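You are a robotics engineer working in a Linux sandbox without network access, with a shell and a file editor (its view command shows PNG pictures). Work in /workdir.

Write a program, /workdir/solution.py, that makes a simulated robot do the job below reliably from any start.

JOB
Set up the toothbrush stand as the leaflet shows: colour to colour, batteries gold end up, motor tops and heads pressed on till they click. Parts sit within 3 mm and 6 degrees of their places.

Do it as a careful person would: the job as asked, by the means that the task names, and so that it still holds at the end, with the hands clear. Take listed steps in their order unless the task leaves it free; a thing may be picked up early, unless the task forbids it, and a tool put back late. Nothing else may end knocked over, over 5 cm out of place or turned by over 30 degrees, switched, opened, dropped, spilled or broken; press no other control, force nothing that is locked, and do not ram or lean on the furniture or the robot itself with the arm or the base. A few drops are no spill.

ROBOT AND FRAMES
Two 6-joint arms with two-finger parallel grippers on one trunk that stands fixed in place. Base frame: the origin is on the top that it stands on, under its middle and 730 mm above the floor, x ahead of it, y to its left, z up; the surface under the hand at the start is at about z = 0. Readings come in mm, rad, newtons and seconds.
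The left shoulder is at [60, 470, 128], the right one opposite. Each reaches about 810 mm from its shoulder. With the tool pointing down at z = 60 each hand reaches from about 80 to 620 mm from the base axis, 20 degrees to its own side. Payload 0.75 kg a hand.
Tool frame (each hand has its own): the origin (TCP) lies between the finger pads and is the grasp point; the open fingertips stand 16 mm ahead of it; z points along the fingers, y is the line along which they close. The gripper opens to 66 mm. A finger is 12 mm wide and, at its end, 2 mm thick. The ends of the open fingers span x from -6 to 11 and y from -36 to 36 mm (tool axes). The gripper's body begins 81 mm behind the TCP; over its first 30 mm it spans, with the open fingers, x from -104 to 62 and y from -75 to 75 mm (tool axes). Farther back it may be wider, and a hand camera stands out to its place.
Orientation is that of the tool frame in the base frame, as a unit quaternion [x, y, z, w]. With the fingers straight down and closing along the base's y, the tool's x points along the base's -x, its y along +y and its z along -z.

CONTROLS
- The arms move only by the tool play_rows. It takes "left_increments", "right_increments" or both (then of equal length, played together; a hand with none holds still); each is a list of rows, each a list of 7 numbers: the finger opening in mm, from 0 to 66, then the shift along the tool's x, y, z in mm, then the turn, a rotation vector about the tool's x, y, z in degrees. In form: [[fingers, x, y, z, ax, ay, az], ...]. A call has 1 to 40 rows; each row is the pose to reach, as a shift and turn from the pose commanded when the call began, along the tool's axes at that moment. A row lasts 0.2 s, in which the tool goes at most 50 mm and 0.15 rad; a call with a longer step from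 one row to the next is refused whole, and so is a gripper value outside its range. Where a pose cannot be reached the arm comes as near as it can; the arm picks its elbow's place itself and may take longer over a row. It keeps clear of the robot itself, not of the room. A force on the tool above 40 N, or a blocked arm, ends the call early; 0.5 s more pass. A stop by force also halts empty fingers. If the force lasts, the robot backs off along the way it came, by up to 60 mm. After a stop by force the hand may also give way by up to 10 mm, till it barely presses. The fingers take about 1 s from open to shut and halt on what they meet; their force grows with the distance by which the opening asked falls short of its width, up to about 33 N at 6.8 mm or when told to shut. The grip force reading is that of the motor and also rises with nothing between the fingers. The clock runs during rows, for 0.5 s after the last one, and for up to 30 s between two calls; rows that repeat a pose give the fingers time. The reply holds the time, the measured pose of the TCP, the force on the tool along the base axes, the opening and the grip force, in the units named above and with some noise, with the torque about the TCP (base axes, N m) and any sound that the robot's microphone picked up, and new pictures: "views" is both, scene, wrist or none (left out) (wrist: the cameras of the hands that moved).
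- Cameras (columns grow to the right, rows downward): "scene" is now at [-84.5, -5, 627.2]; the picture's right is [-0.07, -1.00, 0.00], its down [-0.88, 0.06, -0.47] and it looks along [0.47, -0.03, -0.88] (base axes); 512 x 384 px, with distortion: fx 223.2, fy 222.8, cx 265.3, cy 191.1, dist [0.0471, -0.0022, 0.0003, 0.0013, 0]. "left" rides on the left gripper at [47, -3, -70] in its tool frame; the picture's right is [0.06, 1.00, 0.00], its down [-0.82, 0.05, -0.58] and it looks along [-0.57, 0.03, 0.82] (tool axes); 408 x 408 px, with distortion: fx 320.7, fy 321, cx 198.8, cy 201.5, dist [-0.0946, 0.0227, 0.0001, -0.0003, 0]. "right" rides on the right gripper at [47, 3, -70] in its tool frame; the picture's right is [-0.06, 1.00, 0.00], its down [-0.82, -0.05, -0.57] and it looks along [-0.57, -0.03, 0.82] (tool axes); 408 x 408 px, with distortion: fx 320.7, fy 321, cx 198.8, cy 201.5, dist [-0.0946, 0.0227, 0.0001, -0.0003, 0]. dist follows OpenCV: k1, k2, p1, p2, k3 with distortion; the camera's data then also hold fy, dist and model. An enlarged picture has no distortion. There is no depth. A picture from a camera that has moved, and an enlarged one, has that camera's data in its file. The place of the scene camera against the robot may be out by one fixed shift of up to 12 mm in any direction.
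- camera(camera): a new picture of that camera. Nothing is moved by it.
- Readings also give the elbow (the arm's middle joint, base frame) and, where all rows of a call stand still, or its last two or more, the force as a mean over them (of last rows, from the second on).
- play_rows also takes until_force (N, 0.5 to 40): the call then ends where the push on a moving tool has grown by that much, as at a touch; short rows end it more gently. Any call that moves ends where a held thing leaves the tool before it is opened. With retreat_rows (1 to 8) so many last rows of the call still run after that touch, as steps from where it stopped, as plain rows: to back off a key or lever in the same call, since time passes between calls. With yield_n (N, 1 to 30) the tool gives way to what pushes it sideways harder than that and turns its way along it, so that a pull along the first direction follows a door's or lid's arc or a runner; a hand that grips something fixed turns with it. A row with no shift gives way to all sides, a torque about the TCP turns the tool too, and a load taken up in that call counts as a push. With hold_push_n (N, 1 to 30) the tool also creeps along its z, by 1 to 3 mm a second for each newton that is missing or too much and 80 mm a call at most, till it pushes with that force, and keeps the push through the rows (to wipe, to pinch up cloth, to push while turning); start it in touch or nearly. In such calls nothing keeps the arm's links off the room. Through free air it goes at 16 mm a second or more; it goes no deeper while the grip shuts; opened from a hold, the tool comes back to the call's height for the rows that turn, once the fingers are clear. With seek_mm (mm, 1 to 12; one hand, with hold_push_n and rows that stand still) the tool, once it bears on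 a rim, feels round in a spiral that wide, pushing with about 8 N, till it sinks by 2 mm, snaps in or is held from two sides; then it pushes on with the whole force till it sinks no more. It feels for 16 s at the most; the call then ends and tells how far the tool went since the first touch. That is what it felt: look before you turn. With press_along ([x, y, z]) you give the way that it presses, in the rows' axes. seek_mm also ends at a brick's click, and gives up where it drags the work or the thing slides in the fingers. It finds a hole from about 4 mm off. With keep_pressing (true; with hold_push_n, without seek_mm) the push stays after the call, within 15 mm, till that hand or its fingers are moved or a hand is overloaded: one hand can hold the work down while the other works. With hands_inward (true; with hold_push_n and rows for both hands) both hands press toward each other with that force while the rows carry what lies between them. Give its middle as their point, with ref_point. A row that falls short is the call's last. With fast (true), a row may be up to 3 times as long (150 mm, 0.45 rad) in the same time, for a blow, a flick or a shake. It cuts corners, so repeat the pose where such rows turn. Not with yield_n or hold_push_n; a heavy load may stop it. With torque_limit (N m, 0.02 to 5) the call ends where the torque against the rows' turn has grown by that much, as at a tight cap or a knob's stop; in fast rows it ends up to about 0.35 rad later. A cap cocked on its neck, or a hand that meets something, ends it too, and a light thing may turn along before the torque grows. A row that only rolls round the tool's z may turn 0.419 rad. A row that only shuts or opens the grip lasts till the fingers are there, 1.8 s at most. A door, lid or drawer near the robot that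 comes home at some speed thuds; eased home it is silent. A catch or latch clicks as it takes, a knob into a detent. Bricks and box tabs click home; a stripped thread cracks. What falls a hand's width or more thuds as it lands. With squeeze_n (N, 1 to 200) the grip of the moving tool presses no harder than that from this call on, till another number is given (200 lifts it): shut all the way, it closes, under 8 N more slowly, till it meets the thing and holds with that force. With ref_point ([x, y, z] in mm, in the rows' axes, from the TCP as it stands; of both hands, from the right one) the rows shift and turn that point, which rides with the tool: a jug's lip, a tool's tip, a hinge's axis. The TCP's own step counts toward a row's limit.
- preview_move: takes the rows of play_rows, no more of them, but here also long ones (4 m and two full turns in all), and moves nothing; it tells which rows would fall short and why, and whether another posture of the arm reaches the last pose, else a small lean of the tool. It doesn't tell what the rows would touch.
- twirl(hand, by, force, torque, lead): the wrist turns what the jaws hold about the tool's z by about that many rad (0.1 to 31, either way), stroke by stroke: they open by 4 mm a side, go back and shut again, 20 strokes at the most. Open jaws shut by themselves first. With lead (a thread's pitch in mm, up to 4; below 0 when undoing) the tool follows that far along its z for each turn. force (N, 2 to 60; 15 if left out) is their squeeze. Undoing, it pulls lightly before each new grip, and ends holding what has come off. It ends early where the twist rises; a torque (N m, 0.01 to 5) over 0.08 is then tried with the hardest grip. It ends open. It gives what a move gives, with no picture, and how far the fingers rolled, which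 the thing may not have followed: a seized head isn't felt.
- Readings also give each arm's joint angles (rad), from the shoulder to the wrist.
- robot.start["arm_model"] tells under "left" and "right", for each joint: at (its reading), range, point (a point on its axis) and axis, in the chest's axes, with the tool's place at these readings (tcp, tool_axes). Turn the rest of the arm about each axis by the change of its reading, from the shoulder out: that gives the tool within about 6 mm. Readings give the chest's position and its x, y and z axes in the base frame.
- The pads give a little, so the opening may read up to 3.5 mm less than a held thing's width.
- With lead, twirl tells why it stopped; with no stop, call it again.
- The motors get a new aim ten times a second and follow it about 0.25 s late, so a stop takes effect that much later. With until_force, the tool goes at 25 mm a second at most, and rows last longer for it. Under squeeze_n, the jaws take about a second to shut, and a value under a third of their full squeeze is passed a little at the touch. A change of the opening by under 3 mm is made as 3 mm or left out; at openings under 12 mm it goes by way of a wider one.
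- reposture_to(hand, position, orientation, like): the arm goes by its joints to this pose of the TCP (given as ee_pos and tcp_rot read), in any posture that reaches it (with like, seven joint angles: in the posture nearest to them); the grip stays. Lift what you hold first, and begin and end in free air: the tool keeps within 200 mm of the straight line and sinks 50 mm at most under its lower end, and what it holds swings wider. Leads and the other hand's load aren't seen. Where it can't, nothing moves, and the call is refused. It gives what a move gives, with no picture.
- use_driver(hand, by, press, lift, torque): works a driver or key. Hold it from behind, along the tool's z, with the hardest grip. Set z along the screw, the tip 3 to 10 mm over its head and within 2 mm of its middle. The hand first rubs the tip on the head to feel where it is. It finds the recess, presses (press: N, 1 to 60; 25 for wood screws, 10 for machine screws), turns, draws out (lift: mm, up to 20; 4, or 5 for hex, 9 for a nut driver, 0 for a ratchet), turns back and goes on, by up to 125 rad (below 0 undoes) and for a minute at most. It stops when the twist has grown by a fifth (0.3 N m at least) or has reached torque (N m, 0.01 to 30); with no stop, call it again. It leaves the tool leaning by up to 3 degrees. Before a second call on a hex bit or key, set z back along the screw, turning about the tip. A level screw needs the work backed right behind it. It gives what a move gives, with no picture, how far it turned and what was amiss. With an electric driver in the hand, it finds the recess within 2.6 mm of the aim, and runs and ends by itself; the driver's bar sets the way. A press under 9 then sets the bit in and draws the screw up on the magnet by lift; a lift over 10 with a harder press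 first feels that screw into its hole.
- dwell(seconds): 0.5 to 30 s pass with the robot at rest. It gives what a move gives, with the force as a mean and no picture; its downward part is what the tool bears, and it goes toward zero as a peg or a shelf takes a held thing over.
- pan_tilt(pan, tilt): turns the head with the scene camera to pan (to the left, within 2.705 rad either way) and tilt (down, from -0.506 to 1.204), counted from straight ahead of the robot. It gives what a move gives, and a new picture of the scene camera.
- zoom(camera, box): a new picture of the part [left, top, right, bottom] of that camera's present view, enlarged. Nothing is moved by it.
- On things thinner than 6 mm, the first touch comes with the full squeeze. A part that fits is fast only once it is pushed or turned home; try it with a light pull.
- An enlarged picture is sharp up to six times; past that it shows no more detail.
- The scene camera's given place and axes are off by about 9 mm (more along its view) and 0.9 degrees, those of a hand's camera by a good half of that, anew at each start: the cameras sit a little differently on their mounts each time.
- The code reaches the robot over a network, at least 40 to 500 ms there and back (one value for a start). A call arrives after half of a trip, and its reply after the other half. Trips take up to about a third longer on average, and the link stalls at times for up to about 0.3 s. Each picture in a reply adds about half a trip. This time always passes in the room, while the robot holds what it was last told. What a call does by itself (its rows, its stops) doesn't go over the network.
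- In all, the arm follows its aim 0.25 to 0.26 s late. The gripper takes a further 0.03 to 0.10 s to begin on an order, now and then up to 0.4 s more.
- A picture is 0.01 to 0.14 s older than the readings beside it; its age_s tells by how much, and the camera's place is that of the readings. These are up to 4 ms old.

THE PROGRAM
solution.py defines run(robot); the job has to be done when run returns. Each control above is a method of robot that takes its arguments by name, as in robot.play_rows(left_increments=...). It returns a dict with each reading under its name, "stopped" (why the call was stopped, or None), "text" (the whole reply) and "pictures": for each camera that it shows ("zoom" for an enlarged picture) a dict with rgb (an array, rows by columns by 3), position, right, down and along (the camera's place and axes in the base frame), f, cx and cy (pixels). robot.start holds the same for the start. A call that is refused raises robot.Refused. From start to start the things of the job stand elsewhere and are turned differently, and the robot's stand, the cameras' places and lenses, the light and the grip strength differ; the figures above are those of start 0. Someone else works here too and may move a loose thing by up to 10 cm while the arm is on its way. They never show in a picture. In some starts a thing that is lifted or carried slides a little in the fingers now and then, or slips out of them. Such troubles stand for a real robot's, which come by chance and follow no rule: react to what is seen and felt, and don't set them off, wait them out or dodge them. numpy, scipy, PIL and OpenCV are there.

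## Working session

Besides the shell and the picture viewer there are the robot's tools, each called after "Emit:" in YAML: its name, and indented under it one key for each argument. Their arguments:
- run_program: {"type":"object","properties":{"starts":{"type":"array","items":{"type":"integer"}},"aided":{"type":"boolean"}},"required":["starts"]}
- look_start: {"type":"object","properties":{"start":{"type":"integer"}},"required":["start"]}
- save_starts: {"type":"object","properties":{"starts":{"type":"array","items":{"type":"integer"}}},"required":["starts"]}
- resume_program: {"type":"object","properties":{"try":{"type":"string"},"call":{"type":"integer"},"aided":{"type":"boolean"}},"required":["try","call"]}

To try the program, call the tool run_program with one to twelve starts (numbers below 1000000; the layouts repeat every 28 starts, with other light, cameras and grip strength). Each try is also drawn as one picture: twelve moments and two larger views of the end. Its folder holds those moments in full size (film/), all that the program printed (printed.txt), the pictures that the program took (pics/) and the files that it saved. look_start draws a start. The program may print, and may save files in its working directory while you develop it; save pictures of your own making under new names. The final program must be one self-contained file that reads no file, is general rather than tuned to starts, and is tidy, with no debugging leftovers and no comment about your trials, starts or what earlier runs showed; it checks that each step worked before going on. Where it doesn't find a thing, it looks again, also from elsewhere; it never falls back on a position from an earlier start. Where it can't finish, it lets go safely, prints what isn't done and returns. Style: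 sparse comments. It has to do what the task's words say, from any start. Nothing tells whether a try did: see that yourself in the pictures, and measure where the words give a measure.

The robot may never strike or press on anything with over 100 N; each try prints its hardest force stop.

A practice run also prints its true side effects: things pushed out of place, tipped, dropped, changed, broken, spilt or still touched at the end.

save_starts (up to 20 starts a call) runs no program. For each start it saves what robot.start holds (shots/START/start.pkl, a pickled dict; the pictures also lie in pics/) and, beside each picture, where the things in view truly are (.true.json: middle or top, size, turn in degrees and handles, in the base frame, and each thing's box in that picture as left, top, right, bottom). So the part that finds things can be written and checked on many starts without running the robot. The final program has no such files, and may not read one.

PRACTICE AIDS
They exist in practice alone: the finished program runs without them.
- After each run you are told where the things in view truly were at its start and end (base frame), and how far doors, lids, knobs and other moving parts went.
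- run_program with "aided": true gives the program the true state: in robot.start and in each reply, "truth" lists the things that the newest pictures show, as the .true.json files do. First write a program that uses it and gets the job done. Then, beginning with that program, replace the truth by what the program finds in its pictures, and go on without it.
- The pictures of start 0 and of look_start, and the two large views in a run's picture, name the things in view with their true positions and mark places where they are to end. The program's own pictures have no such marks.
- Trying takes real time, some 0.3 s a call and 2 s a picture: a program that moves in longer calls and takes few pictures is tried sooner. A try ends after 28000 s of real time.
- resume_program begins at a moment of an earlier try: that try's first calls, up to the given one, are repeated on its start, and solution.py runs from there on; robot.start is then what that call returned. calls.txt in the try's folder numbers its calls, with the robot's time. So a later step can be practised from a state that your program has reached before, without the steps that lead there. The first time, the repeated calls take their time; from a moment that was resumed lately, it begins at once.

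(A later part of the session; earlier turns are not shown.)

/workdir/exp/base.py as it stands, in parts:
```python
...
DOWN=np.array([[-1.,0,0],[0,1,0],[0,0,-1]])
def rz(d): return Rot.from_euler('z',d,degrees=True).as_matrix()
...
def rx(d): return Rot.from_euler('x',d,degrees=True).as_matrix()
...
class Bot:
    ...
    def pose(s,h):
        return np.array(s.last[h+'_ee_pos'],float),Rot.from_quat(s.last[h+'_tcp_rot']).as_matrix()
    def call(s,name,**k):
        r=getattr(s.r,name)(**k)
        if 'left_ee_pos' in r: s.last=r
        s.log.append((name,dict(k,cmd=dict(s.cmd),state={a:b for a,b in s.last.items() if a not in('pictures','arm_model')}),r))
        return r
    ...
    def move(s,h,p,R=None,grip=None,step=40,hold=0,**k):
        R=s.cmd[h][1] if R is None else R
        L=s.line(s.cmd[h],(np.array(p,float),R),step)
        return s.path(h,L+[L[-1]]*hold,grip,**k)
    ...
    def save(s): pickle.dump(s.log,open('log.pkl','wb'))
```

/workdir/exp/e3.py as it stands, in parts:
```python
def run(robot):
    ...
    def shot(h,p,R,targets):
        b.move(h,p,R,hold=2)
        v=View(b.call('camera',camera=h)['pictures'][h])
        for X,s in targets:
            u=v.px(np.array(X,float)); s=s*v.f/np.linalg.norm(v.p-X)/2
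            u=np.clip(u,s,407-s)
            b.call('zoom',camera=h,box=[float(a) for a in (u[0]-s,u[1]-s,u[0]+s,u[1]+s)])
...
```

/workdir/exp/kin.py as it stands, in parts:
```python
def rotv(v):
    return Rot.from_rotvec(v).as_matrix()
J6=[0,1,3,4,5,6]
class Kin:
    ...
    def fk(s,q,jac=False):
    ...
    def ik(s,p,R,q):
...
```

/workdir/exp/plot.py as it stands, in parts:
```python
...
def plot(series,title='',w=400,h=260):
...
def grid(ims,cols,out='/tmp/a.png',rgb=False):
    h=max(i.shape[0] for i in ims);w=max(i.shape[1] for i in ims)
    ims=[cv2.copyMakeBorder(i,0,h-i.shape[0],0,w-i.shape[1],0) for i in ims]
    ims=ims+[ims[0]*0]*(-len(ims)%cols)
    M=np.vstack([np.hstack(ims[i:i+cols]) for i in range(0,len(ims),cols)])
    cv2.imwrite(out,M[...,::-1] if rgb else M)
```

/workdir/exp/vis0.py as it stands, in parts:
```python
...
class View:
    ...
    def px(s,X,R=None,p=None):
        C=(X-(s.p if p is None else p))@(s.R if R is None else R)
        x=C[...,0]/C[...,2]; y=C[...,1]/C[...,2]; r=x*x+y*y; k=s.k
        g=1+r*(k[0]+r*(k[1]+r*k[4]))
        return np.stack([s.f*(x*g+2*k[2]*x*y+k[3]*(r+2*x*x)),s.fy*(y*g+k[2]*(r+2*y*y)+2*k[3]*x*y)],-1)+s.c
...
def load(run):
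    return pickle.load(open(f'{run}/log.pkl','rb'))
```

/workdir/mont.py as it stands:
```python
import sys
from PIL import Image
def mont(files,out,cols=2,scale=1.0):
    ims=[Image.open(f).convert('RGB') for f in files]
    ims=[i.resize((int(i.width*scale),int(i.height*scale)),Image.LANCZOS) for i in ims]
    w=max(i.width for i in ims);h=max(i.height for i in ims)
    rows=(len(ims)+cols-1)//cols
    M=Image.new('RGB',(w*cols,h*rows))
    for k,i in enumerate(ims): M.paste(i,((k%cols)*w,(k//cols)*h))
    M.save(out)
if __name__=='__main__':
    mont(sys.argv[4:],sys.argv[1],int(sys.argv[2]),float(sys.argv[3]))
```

View /tmp/a.png

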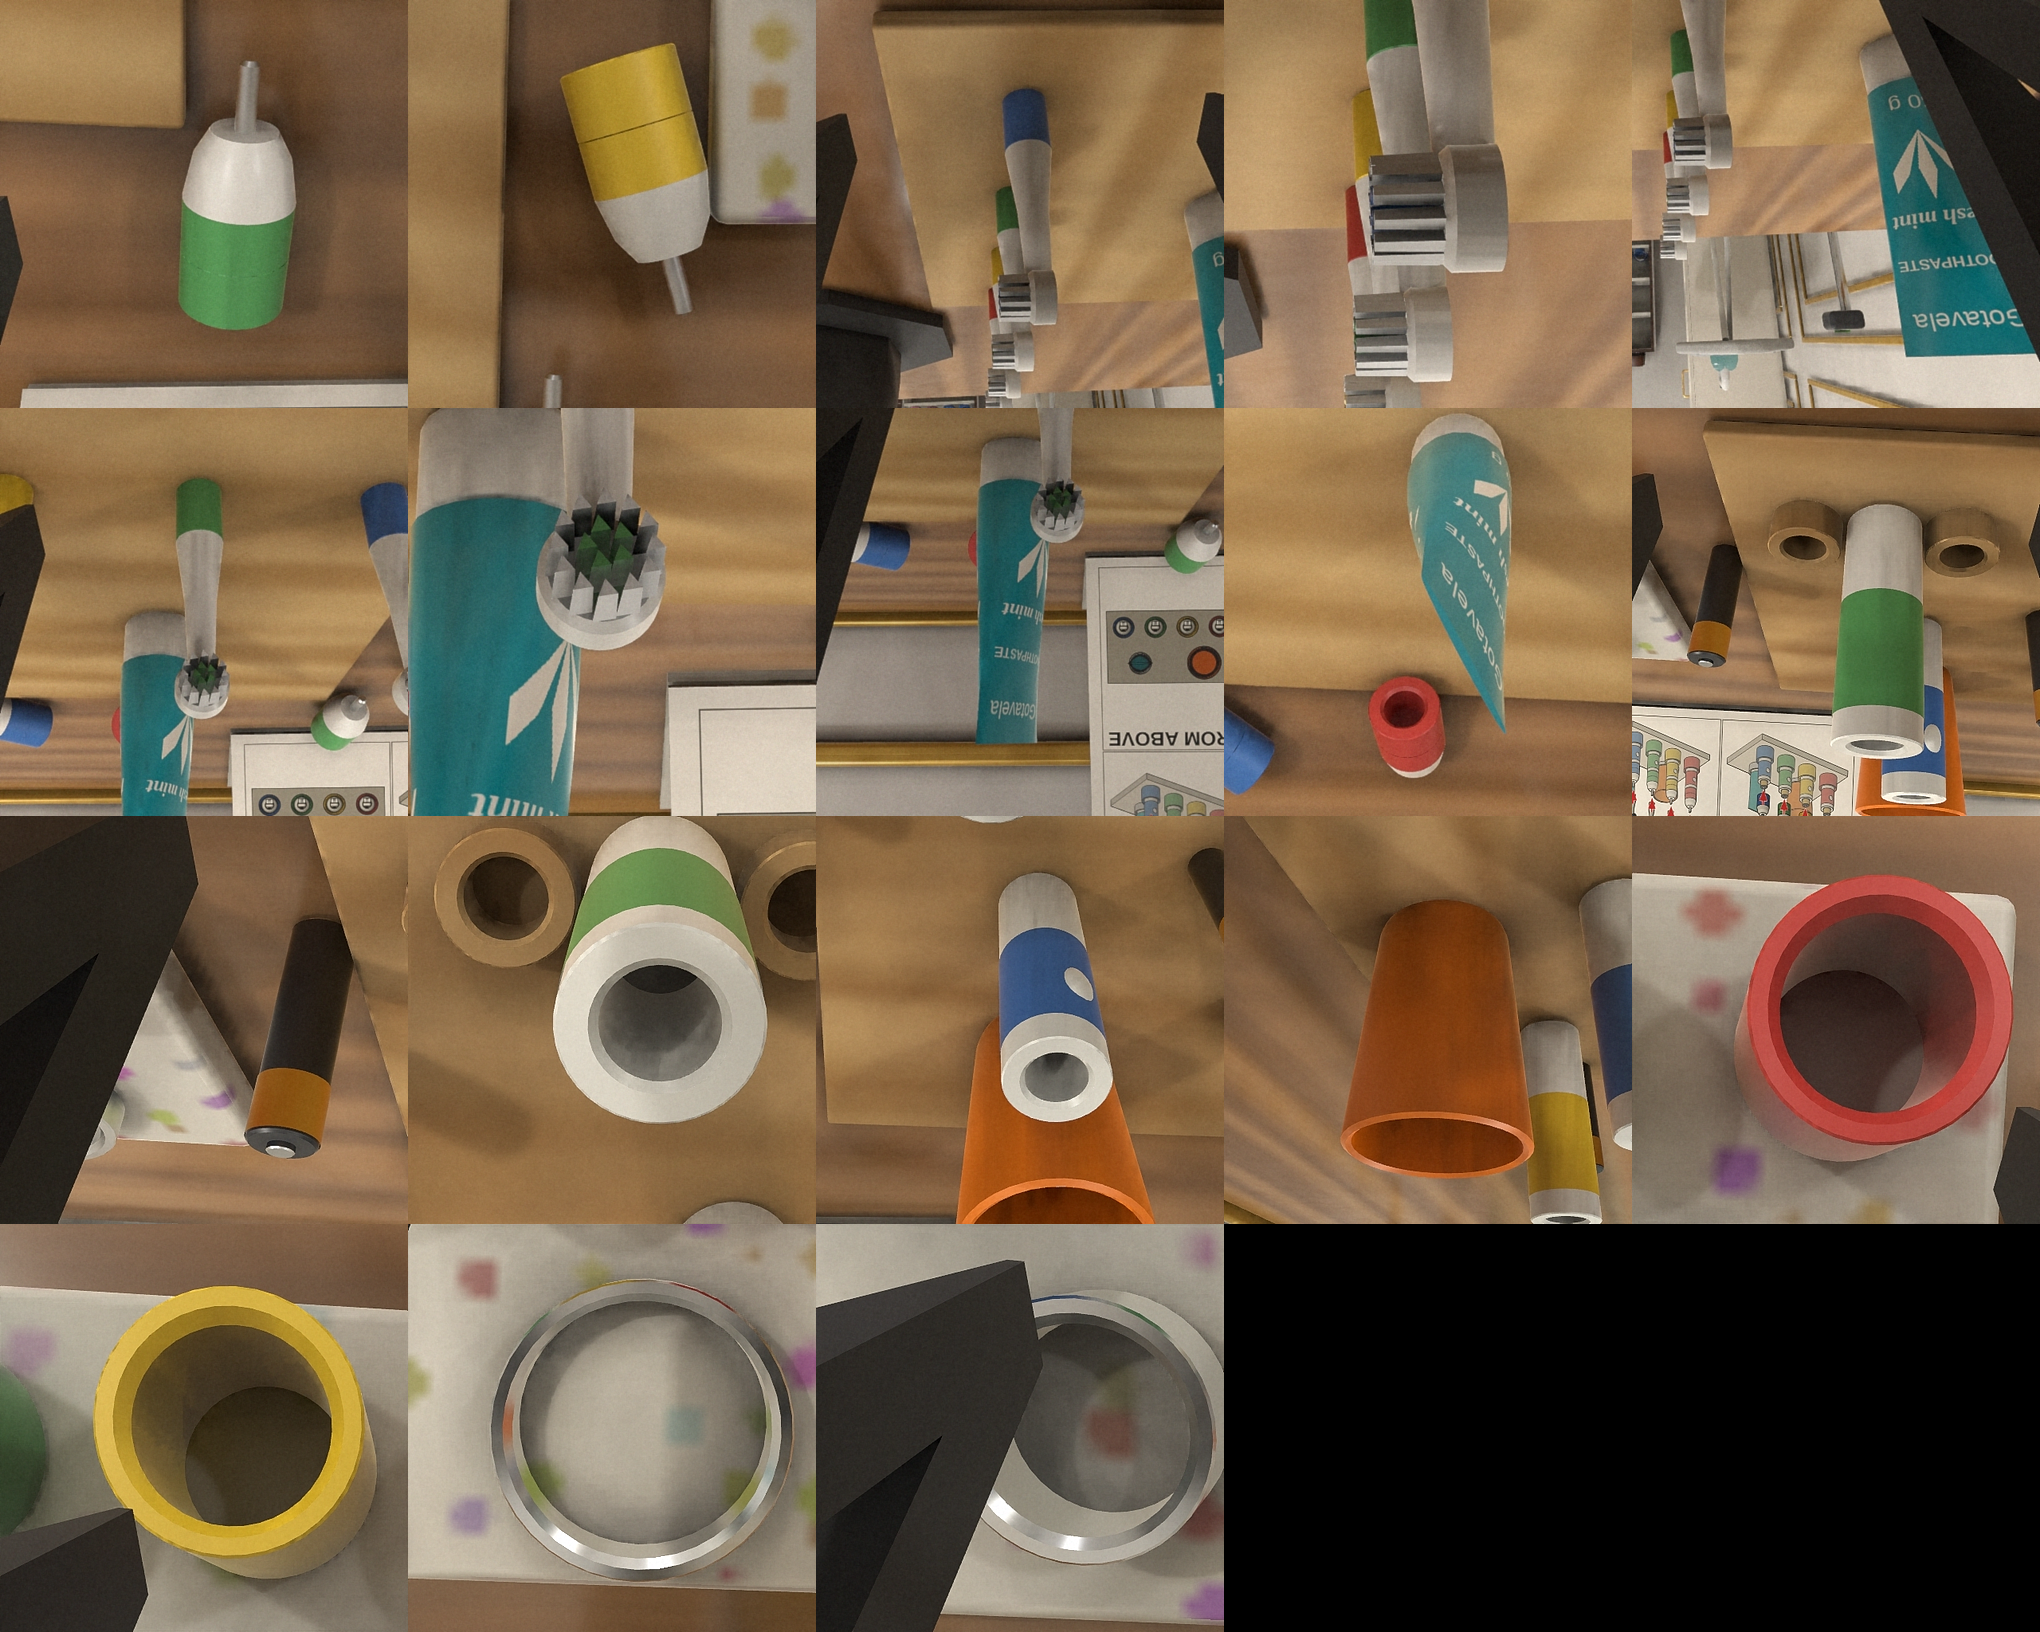

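View /tmp/b.png

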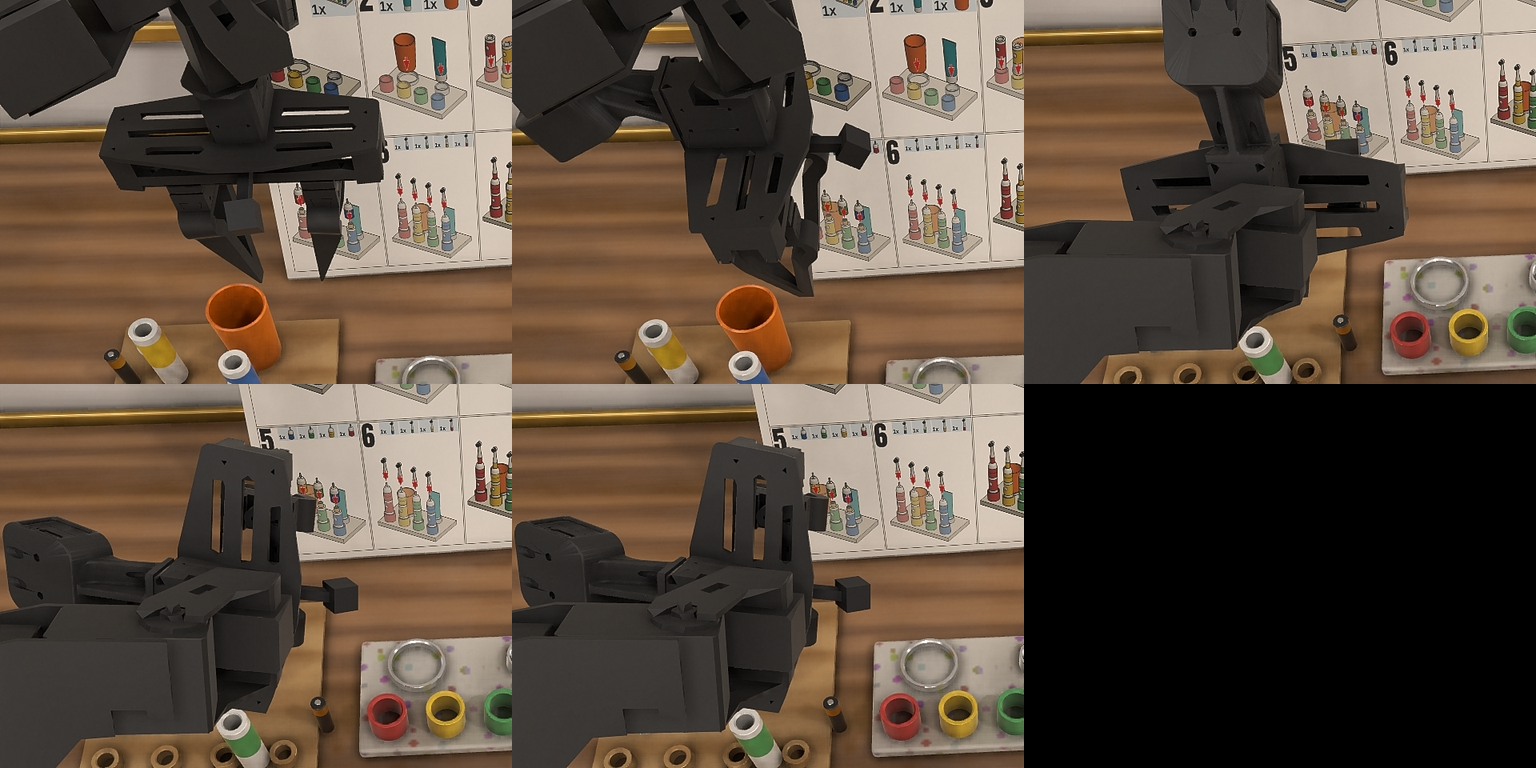

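```bash
cd /workdir; cat > /tmp/an.py <<'EOF'
for f in 'base kin vis0 plot'.split(): exec(open(f'exp/{f}.py').read())
D=[]
for run in ('006','007'):
  L=load(f'runs/{run}_start0')
  for h in('left','right'):
    K=Kin(L[0][2],h);ok=False
    for n,k,r in L[1:-3]:
        if n=='reposture_to' and k['hand']==h: ok=True;continue
        if ok and (n=='play_rows' and h+'_increments' in k or n=='dwell' and h=='left'):
            q=np.array(r[h+'_joint angles'])[J6];qc=K.ik(*k['cmd'][h],q)
            q=K.ik(np.array(r[h+'_ee_pos']),Rot.from_quat(r[h+'_tcp_rot']).as_matrix(),q)
            x,R,J,P=K.fk(q,True);J[:3]/=1000
            tau=J.T@np.r_[r[h+'_contact_force'],r[h+'_moment']]
            lever=lambda X,j:np.cross(J[3:,j],(X-P[j])/1000)[2]*-1
            if abs(qc-q).max()<0.05: D.append(np.r_[np.degrees(q-qc),tau,[lever(x-R[:,2]*110-R[:,0]*15,j) for j in range(6)],[lever(P[4],j) for j in range(6)],[lever(P[2],j) for j in range(6)]])
D=np.array(D);ims=[]
for j in range(6):
    A=np.c_[D[:,6+j],D[:,12+j],np.ones(len(D))]
    if j==1: A=np.c_[A,D[:,24+j]]
    c=np.linalg.lstsq(A,D[:,j],rcond=None)[0]
    print(j,c,'kp',57.3/c[0],'rms',np.std(A@c-D[:,j]),'tau range',np.percentile(D[:,6+j],[5,95]))
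    ims.append(plot([(D[:,6+j],D[:,j]-A[:,1:]@c[1:],1)],f'{j} err vs tau'))
grid(ims,3)
EOF
python3 /tmp/an.py
cat > exp/e4.py <<'EOF'
def run(robot):
    b=Bot(robot)
    def rep(h,p,R):
        r=b.call('reposture_to',hand=h,position=[float(v) for v in p],orientation=Rot.from_matrix(R).as_quat().tolist()); b.cmd[h]=(np.array(p,float),R); return r
    rep('left',[270,140,200],DOWN)
    R=rx(50)@rz(90)@DOWN
    rep('right',[270,-90,240],R)
    for yaw in (0,90,-90,-25,155):
        b.move('left',[270,140,200],rz(yaw)@DOWN,hold=2,grip=30)
        b.call('camera',camera='right')
        b.call('zoom',camera='right',box=[110,110,290,290])
    b.save()
EOF
cat exp/base.py exp/kin.py exp/vis0.py exp/e4.py > solution.py
```

```text
0 [ 0.01  0.   -0.01] kp 4415.129983636196 rms 0.23002607992039437 tau range [-0.62  0.62]
1 [-0.19  7.96 -1.83 -5.24] kp -293.98365117818054 rms 0.555172944247015 tau range [-0.73  1.48]
2 [0.16 0.89 0.3 ] kp 348.96274493733875 rms 0.23171746826817322 tau range [-3.71  3.61]
3 [ 0.29  2.31 -0.04] kp 195.40125266401157 rms 0.23125352848054323 tau range [-0.53  0.41]
4 [-0.05  5.5  -0.01] kp -1151.8679033571318 rms 0.20037782148321873 tau range [-2.82  2.48]
5 [  2.5  -62.95  -0.04] kp 22.936102544961773 rms 0.23978255505390492 tau range [-0.14  0.15]
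```

Emit:
run_program:
  starts: [0]

```text
start 0: the program ran to its end; ended at 31 s after 17 calls; force stops 0; side effects: none; picture: runs/008_start0/film.png
truly, at the start (base frame, mm): red brush handle middle [258.0, 306.0, 47.0], turned 178.0 degrees; black brush battery middle [202.0, 382.0, 7.0], turned -1.0 degrees; yellow brush handle middle [331.0, 290.0, 47.0], turned -147.0 degrees; black brush battery middle [275.0, 260.0, 33.0], turned -32.0 degrees; green brush handle middle [213.0, 186.0, 47.0], turned 67.0 degrees; black brush battery middle [325.0, 330.0, 33.0], turned 66.0 degrees; blue brush handle middle [292.0, 205.0, 47.0], turned -122.0 degrees; black brush battery middle [249.0, 123.0, 25.0], turned 148.0 degrees; orange rinse beaker middle [355.0, 210.0, 46.0], turned -90.0 degrees; teal toothpaste tube middle [291.0, -271.0, 63.0], turned 25.0 degrees; red motor top middle [404.0, -286.0, 13.0], turned -48.0 degrees; red brush head middle [199.0, -362.0, 41.0], turned -93.0 degrees; yellow motor top middle [330.0, -143.0, 13.0], turned 106.0 degrees; yellow brush head middle [201.0, -308.0, 41.0], turned -93.0 degrees; green motor top middle [402.0, -168.0, 13.0], turned 104.0 degrees; green brush head middle [204.0, -254.0, 41.0], turned -93.0 degrees
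truly, at the end (base frame, mm): red brush handle middle [258.0, 306.0, 47.0], turned 178.0 degrees; black brush battery middle [202.0, 382.0, 7.0], turned -1.0 degrees; yellow brush handle middle [331.0, 290.0, 47.0], turned -147.0 degrees; black brush battery middle [275.0, 260.0, 33.0], turned -32.0 degrees; green brush handle middle [213.0, 186.0, 47.0], turned 67.0 degrees; black brush battery middle [325.0, 330.0, 33.0], turned 66.0 degrees; blue brush handle middle [292.0, 205.0, 47.0], turned -122.0 degrees; black brush battery middle [249.0, 123.0, 25.0], turned 148.0 degrees; orange rinse beaker middle [355.0, 210.0, 46.0], turned -90.0 degrees; teal toothpaste tube middle [291.0, -271.0, 63.0], turned 25.0 degrees; red motor top middle [404.0, -286.0, 13.0], turned -48.0 degrees; red brush head middle [199.0, -362.0, 41.0], turned -93.0 degrees; yellow motor top middle [330.0, -143.0, 13.0], turned 106.0 degrees; yellow brush head middle [201.0, -308.0, 41.0], turned -93.0 degrees; green brush head middle [204.0, -254.0, 41.0], turned -93.0 degrees; blue motor top middle [398.0, -371.0, 13.0], turned -46.0 degrees
```

```bash
cd /workdir; P=runs/008_start0/pics; python3 mont.py /tmp/a.png 5 1 $(ls $P/*_right.png | tail -5) $(ls $P/*_zoom.png)
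```

```text
(no output)
```

View /tmp/a.png

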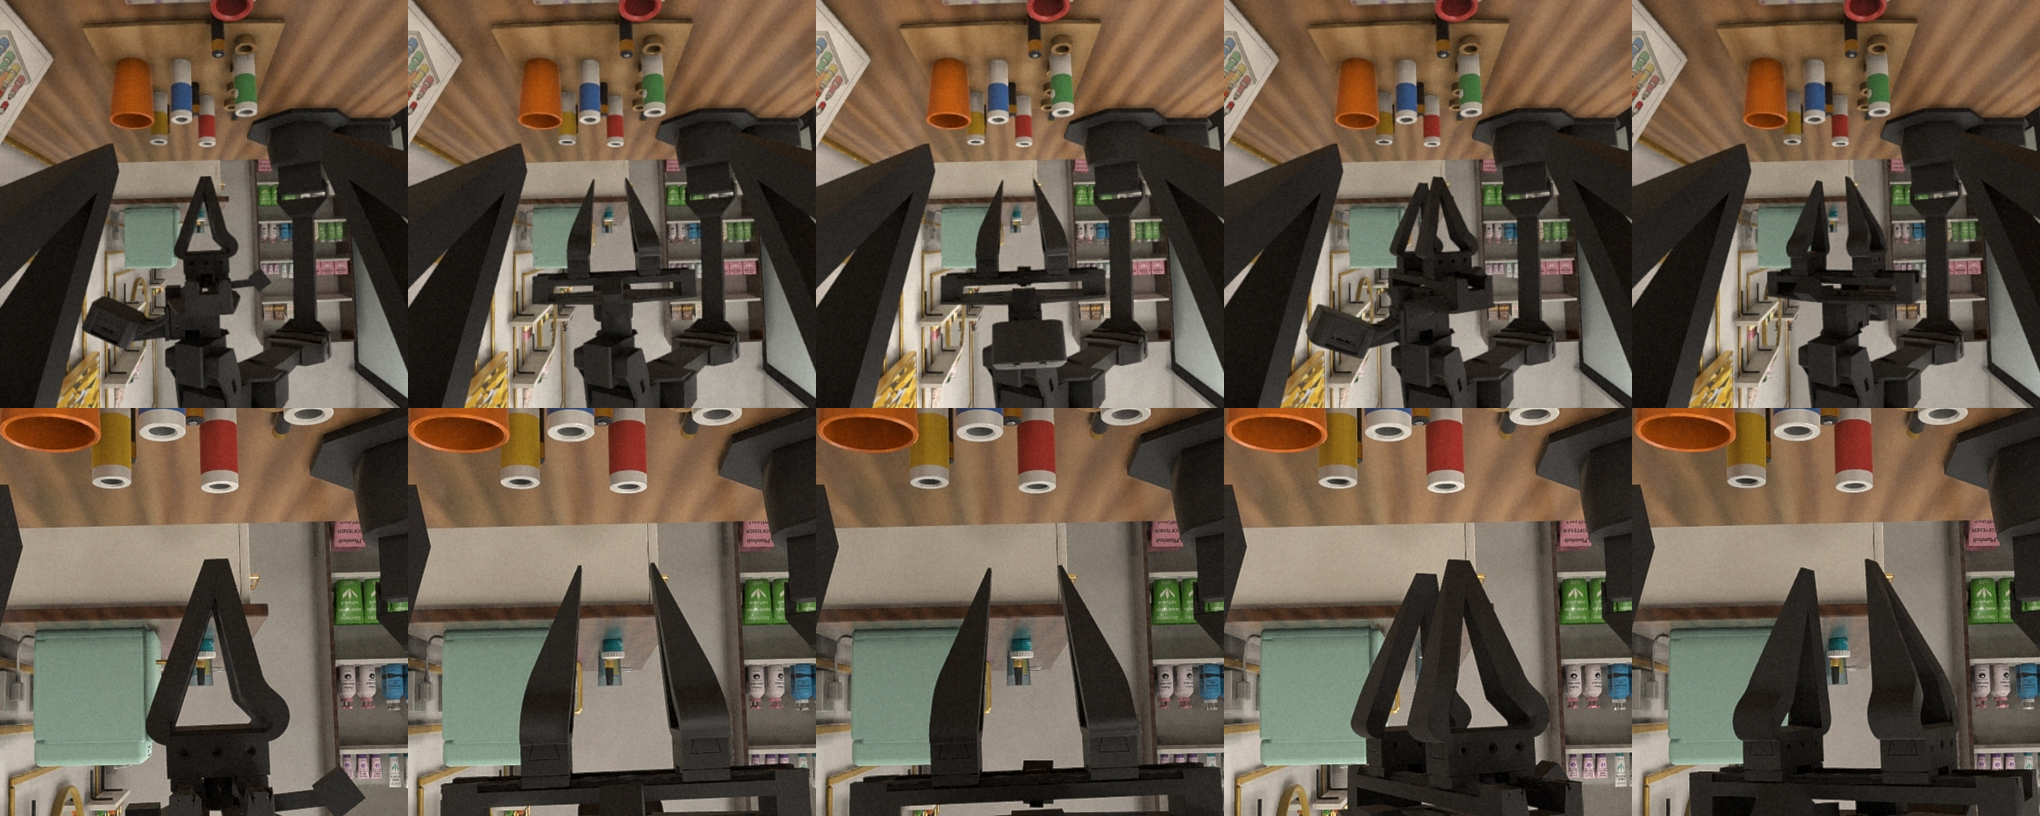

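```bash
cd /workdir; cat > /tmp/an.py <<'EOF'
for f in 'base kin vis0 plot'.split(): exec(open(f'exp/{f}.py').read())
L=load('runs/008_start0')
P={'left':np.array([1.03,-0.78,0.23,-1.34,-2.17,-0.8,-0.41,0.77,1.22,0.05,-0.51,0.,0.,0.8,-0.32,-1.31,2.35,-6.32]),'right':np.array([0.61,0.18,-0.36,-1.94,0.31,-0.91,1.92,-5.95,-4.81,0.17,-0.24,0.07,-0.38,-0.2,-0.93,0.44,1.73,-3.88])}
K={h:Kin(L[0][2],h) for h in P}
def true(h,r):
    x=P[h];q=np.array(r[h+'_joint angles'])[J6];tp0=np.array(r[h+'_ee_pos']);tR0=Rot.from_quat(r[h+'_tcp_rot']).as_matrix()
    p0,R0=K[h].fk(q);p,R=K[h].fk(q+np.radians(x[:6]));D=R@R0.T; tp=tp0+p-p0; tR=D@tR0
    B=rotv(np.radians(x[12:15])); return B@(tp-[277,-19,40])+[277,-19,40]+x[15:18],B@tR,tp0,tR0
def cam(h,v,r):
    x=P[h];tp,tR,tp0,tR0=true(h,r)
    v.p=tp+tR@(tR0.T@(v.p-tp0)+x[6:9]); v.R=tR@rotv(np.radians(x[9:12]))@tR0.T@v.R
def ortho(v,o,ex,ey,xr,yr,s):
    xs=np.arange(xr[0],xr[1],1/s);ys=np.arange(yr[1],yr[0],-1/s)
    X=o+xs[None,:,None]*ex+ys[:,None,None]*ey
    im=cv2.remap(v.rgb,v.px(X).astype(np.float32),None,cv2.INTER_CUBIC)
    im=(255*(im/255.)**0.6).astype(np.uint8)
    st=10 if s<8 else 5
    for x in range(int(np.ceil(xr[0]/st))*st,xr[1],st):
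        i=int((x-xr[0])*s);im[:,i]=im[:,i]*.6+[0,100,100]; 
        if x%(2*st)==0: cv2.putText(im,str(x),(i-8,10),0,.35,(255,255,0))
    for y in range(int(np.floor(yr[1]/st))*st,yr[0],-st):
        i=int((yr[1]-y)*s);im[i]=im[i]*.6+[0,100,100];cv2.putText(im,str(y),(0,i+3),0,.35,(255,255,0))
    return im
if __name__=='__main__':
  ims=[];V=[]
  for n,k,r in L:
    if n in('zoom','camera'):
        v=View(list(r['pictures'].values())[0]);cam('right',v,k['state']);V.append((v,true('left',k['state'])))
  v,(p,R,_,_)=V[1];ims.append(ortho(v,p+R[:,1]*15,R[:,0],R[:,2],(-45,70),(-90,30),5))
  v,(p,R,_,_)=V[3];ims.append(ortho(v,p,R[:,1],R[:,2],(-60,60),(-90,30),5))
  v,(p,R,_,_)=V[0];ims.append(ortho(v,p,R[:,0],R[:,2],(-130,90),(-210,30),2.5))
  v,(p,R,_,_)=V[2];ims.append(ortho(v,p,R[:,1],R[:,2],(-100,100),(-210,30),2.5))
  grid(ims,2,rgb=True)
EOF
cp /tmp/an.py exp/ortho.py; python3 /tmp/an.py
```

```text
(no output)
```

View /tmp/a.png

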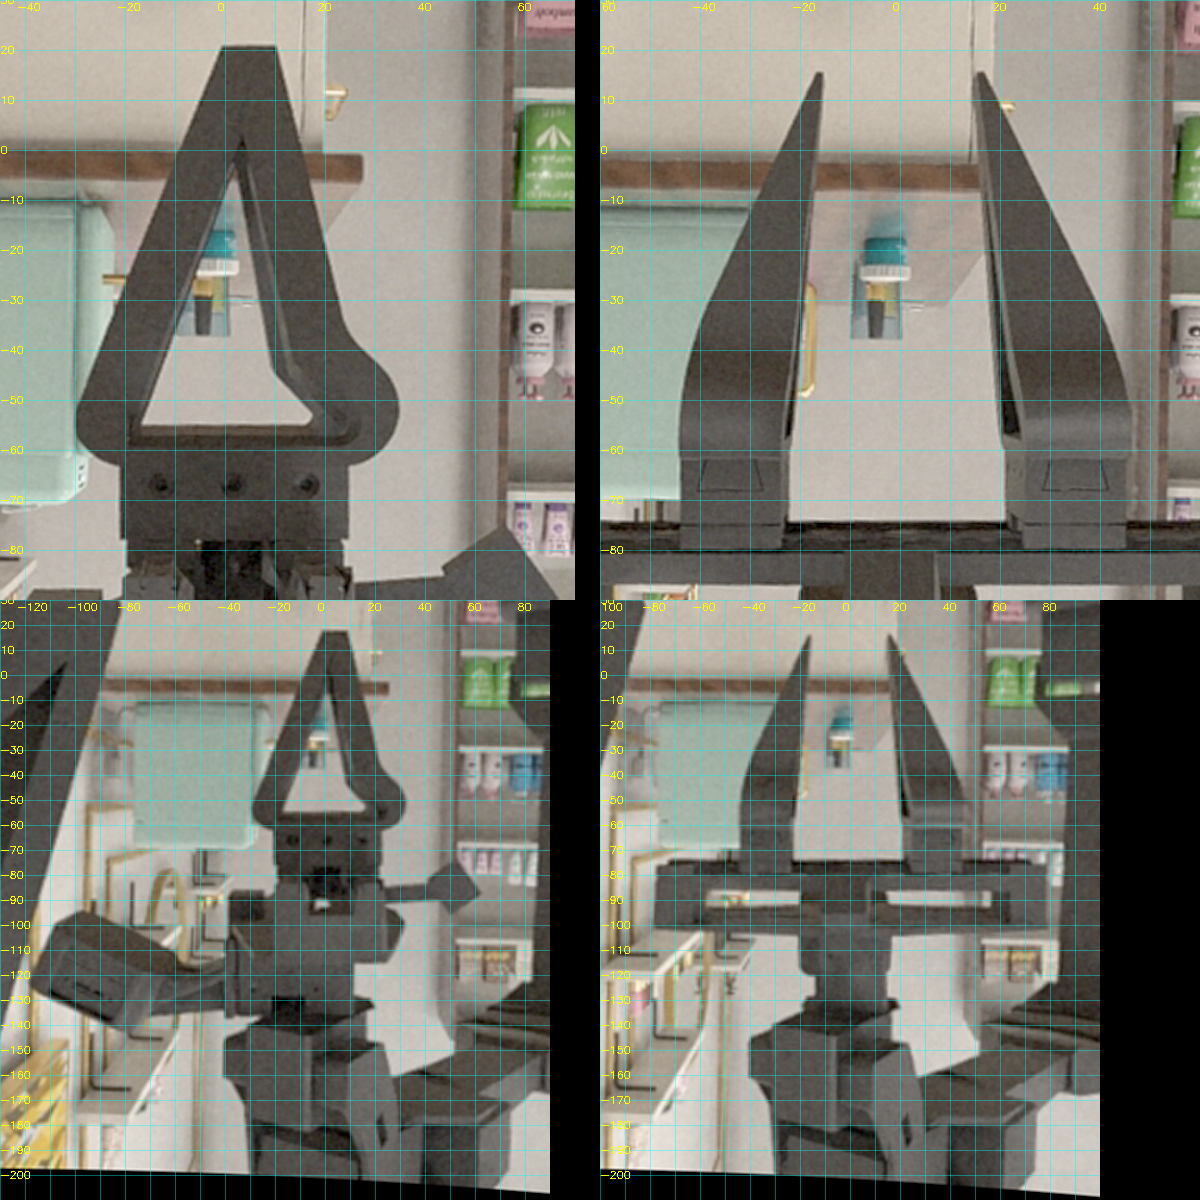

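```bash
cd /workdir; cat > /tmp/an.py <<'EOF'
__name__='x'
exec(open('exp/ortho.py').read())
L=load('runs/007_start0');V=[]
for n,k,r in L:
    if n=='zoom' and k['camera']!='scene':
        v=View(r['pictures']['zoom']);cam(k['camera'],v,k['state']);V.append(v)
def side(i,o,ax,xr,yr,s):
    v=V[i];o=np.array(o,float)+[2,1,0];ax=np.array(ax,float);ex=np.cross(ax,v.p-o);ex/=np.linalg.norm(ex)
    return ortho(v,o,ex,ax,xr,yr,s)
Z=[0,0,1]
ims=[side(2,[207,-200,8],Z,(-18,18),(-8,74),8),side(5,[204,-254,8],Z,(-18,18),(-8,74),8),side(1,np.array([330,-143,13])-29*np.array([.961,.276,0]),[.961,.276,0],(-20,20),(-8,74),8),side(10,[249,123,0],Z,(-18,18),(-8,74),8),side(9,[213,186,8],Z,(-20,20),(-8,90),6.7)]
grid(ims,5,rgb=True)
ims=[side(12,[292,205,8],Z,(-25,25),(-8,95),6),side(13,[355,210,8],Z,(-40,40),(-8,95),6),side(7,[291,-271,8],Z,(-30,30),(-8,120),5),side(4,[291,-271,8],Z,(-30,30),(-8,120),5)]
grid(ims,4,'/tmp/b.png',rgb=True)
EOF
python3 /tmp/an.py
```

```text
(no output)
```

View /tmp/a.png

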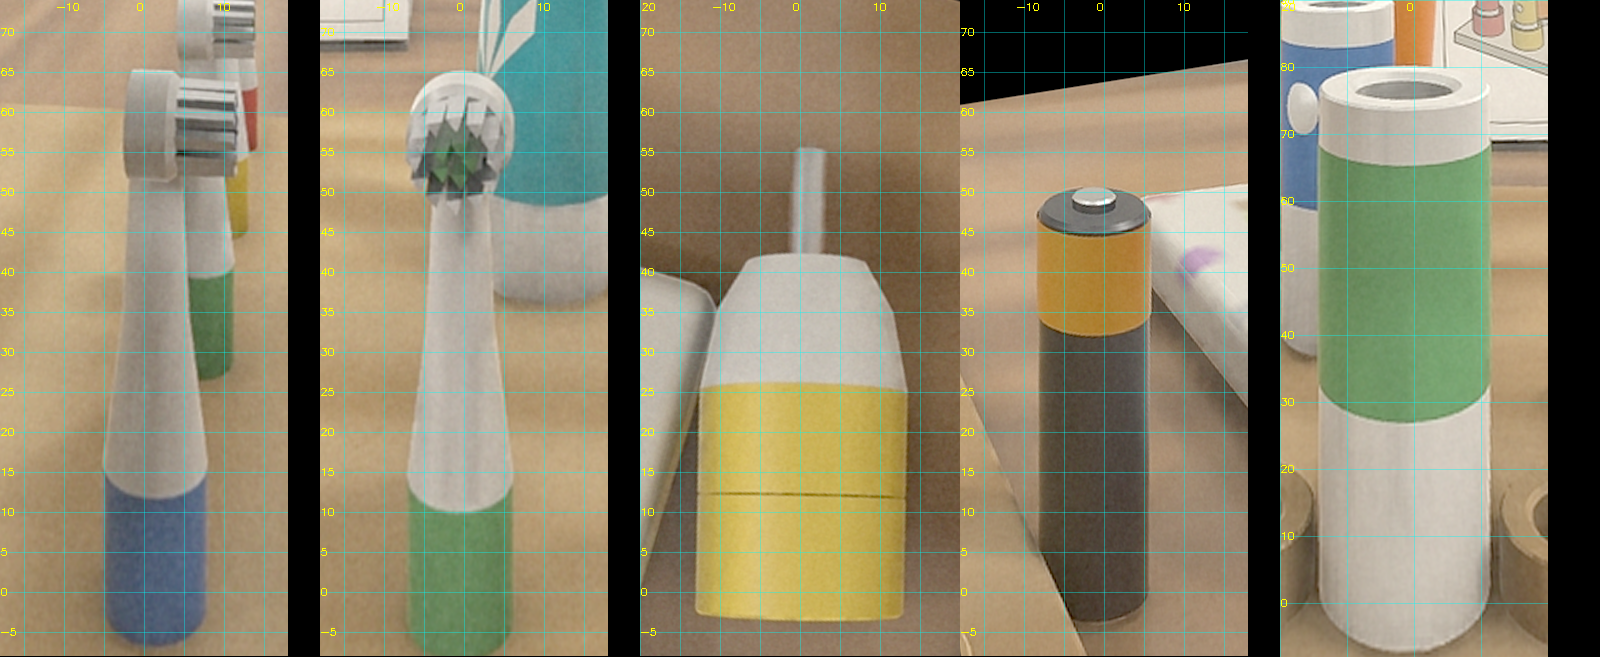

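View /tmp/b.png

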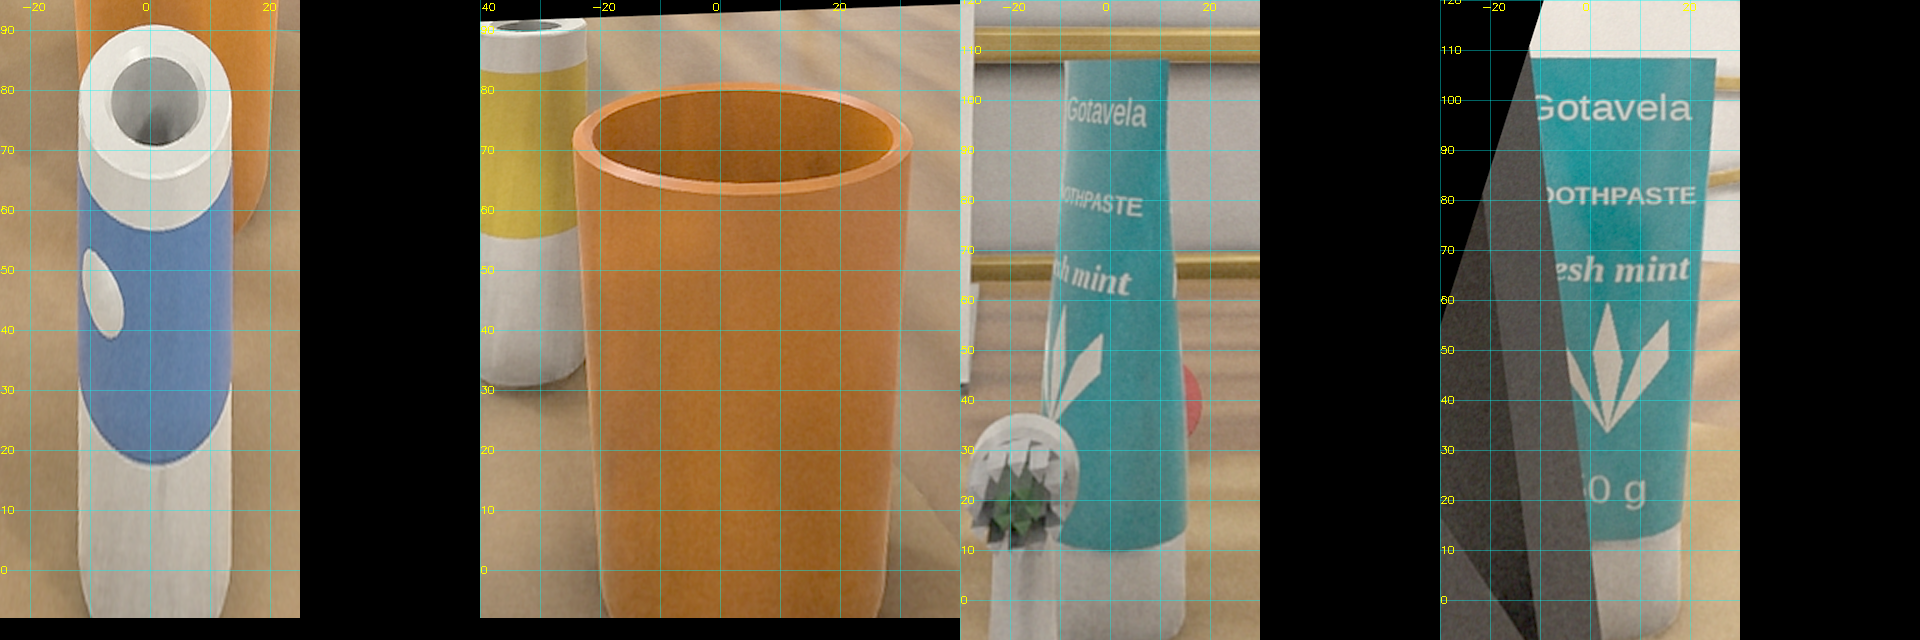

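```bash
cd /workdir
cat > exp/e5.py <<'EOF'
def run(robot):
    b=Bot(robot)
    def rep(h,p,R):
        r=b.call('reposture_to',hand=h,position=[float(v) for v in p],orientation=Rot.from_matrix(R).as_quat().tolist()); b.cmd[h]=(np.array(p,float),R); return r
    for h,s in(('left',1),('right',-1)):
        p,R=b.pose(h)
        b.move(h,[250,s*470,270],DOWN)
    r=b.call('pan_tilt',pan=0.15,tilt=1.0)
    v=View(r['pictures']['scene'])
    F=1100;w=512*v.f/F/2;hh=w*.75
    for j in(-.5,.5):
        for i in(-1.5,-.5,.5,1.5):
            u=v.px(v.p+v.R@np.array([i*500/F,j*376/F,1]))
            b.call('zoom',camera='scene',box=[float(a) for a in(u[0]-w,u[1]-hh,u[0]+w,u[1]+hh)])
    b.save()
EOF
cat exp/base.py exp/kin.py exp/vis0.py exp/e5.py > solution.py
```

```text
(no output)
```

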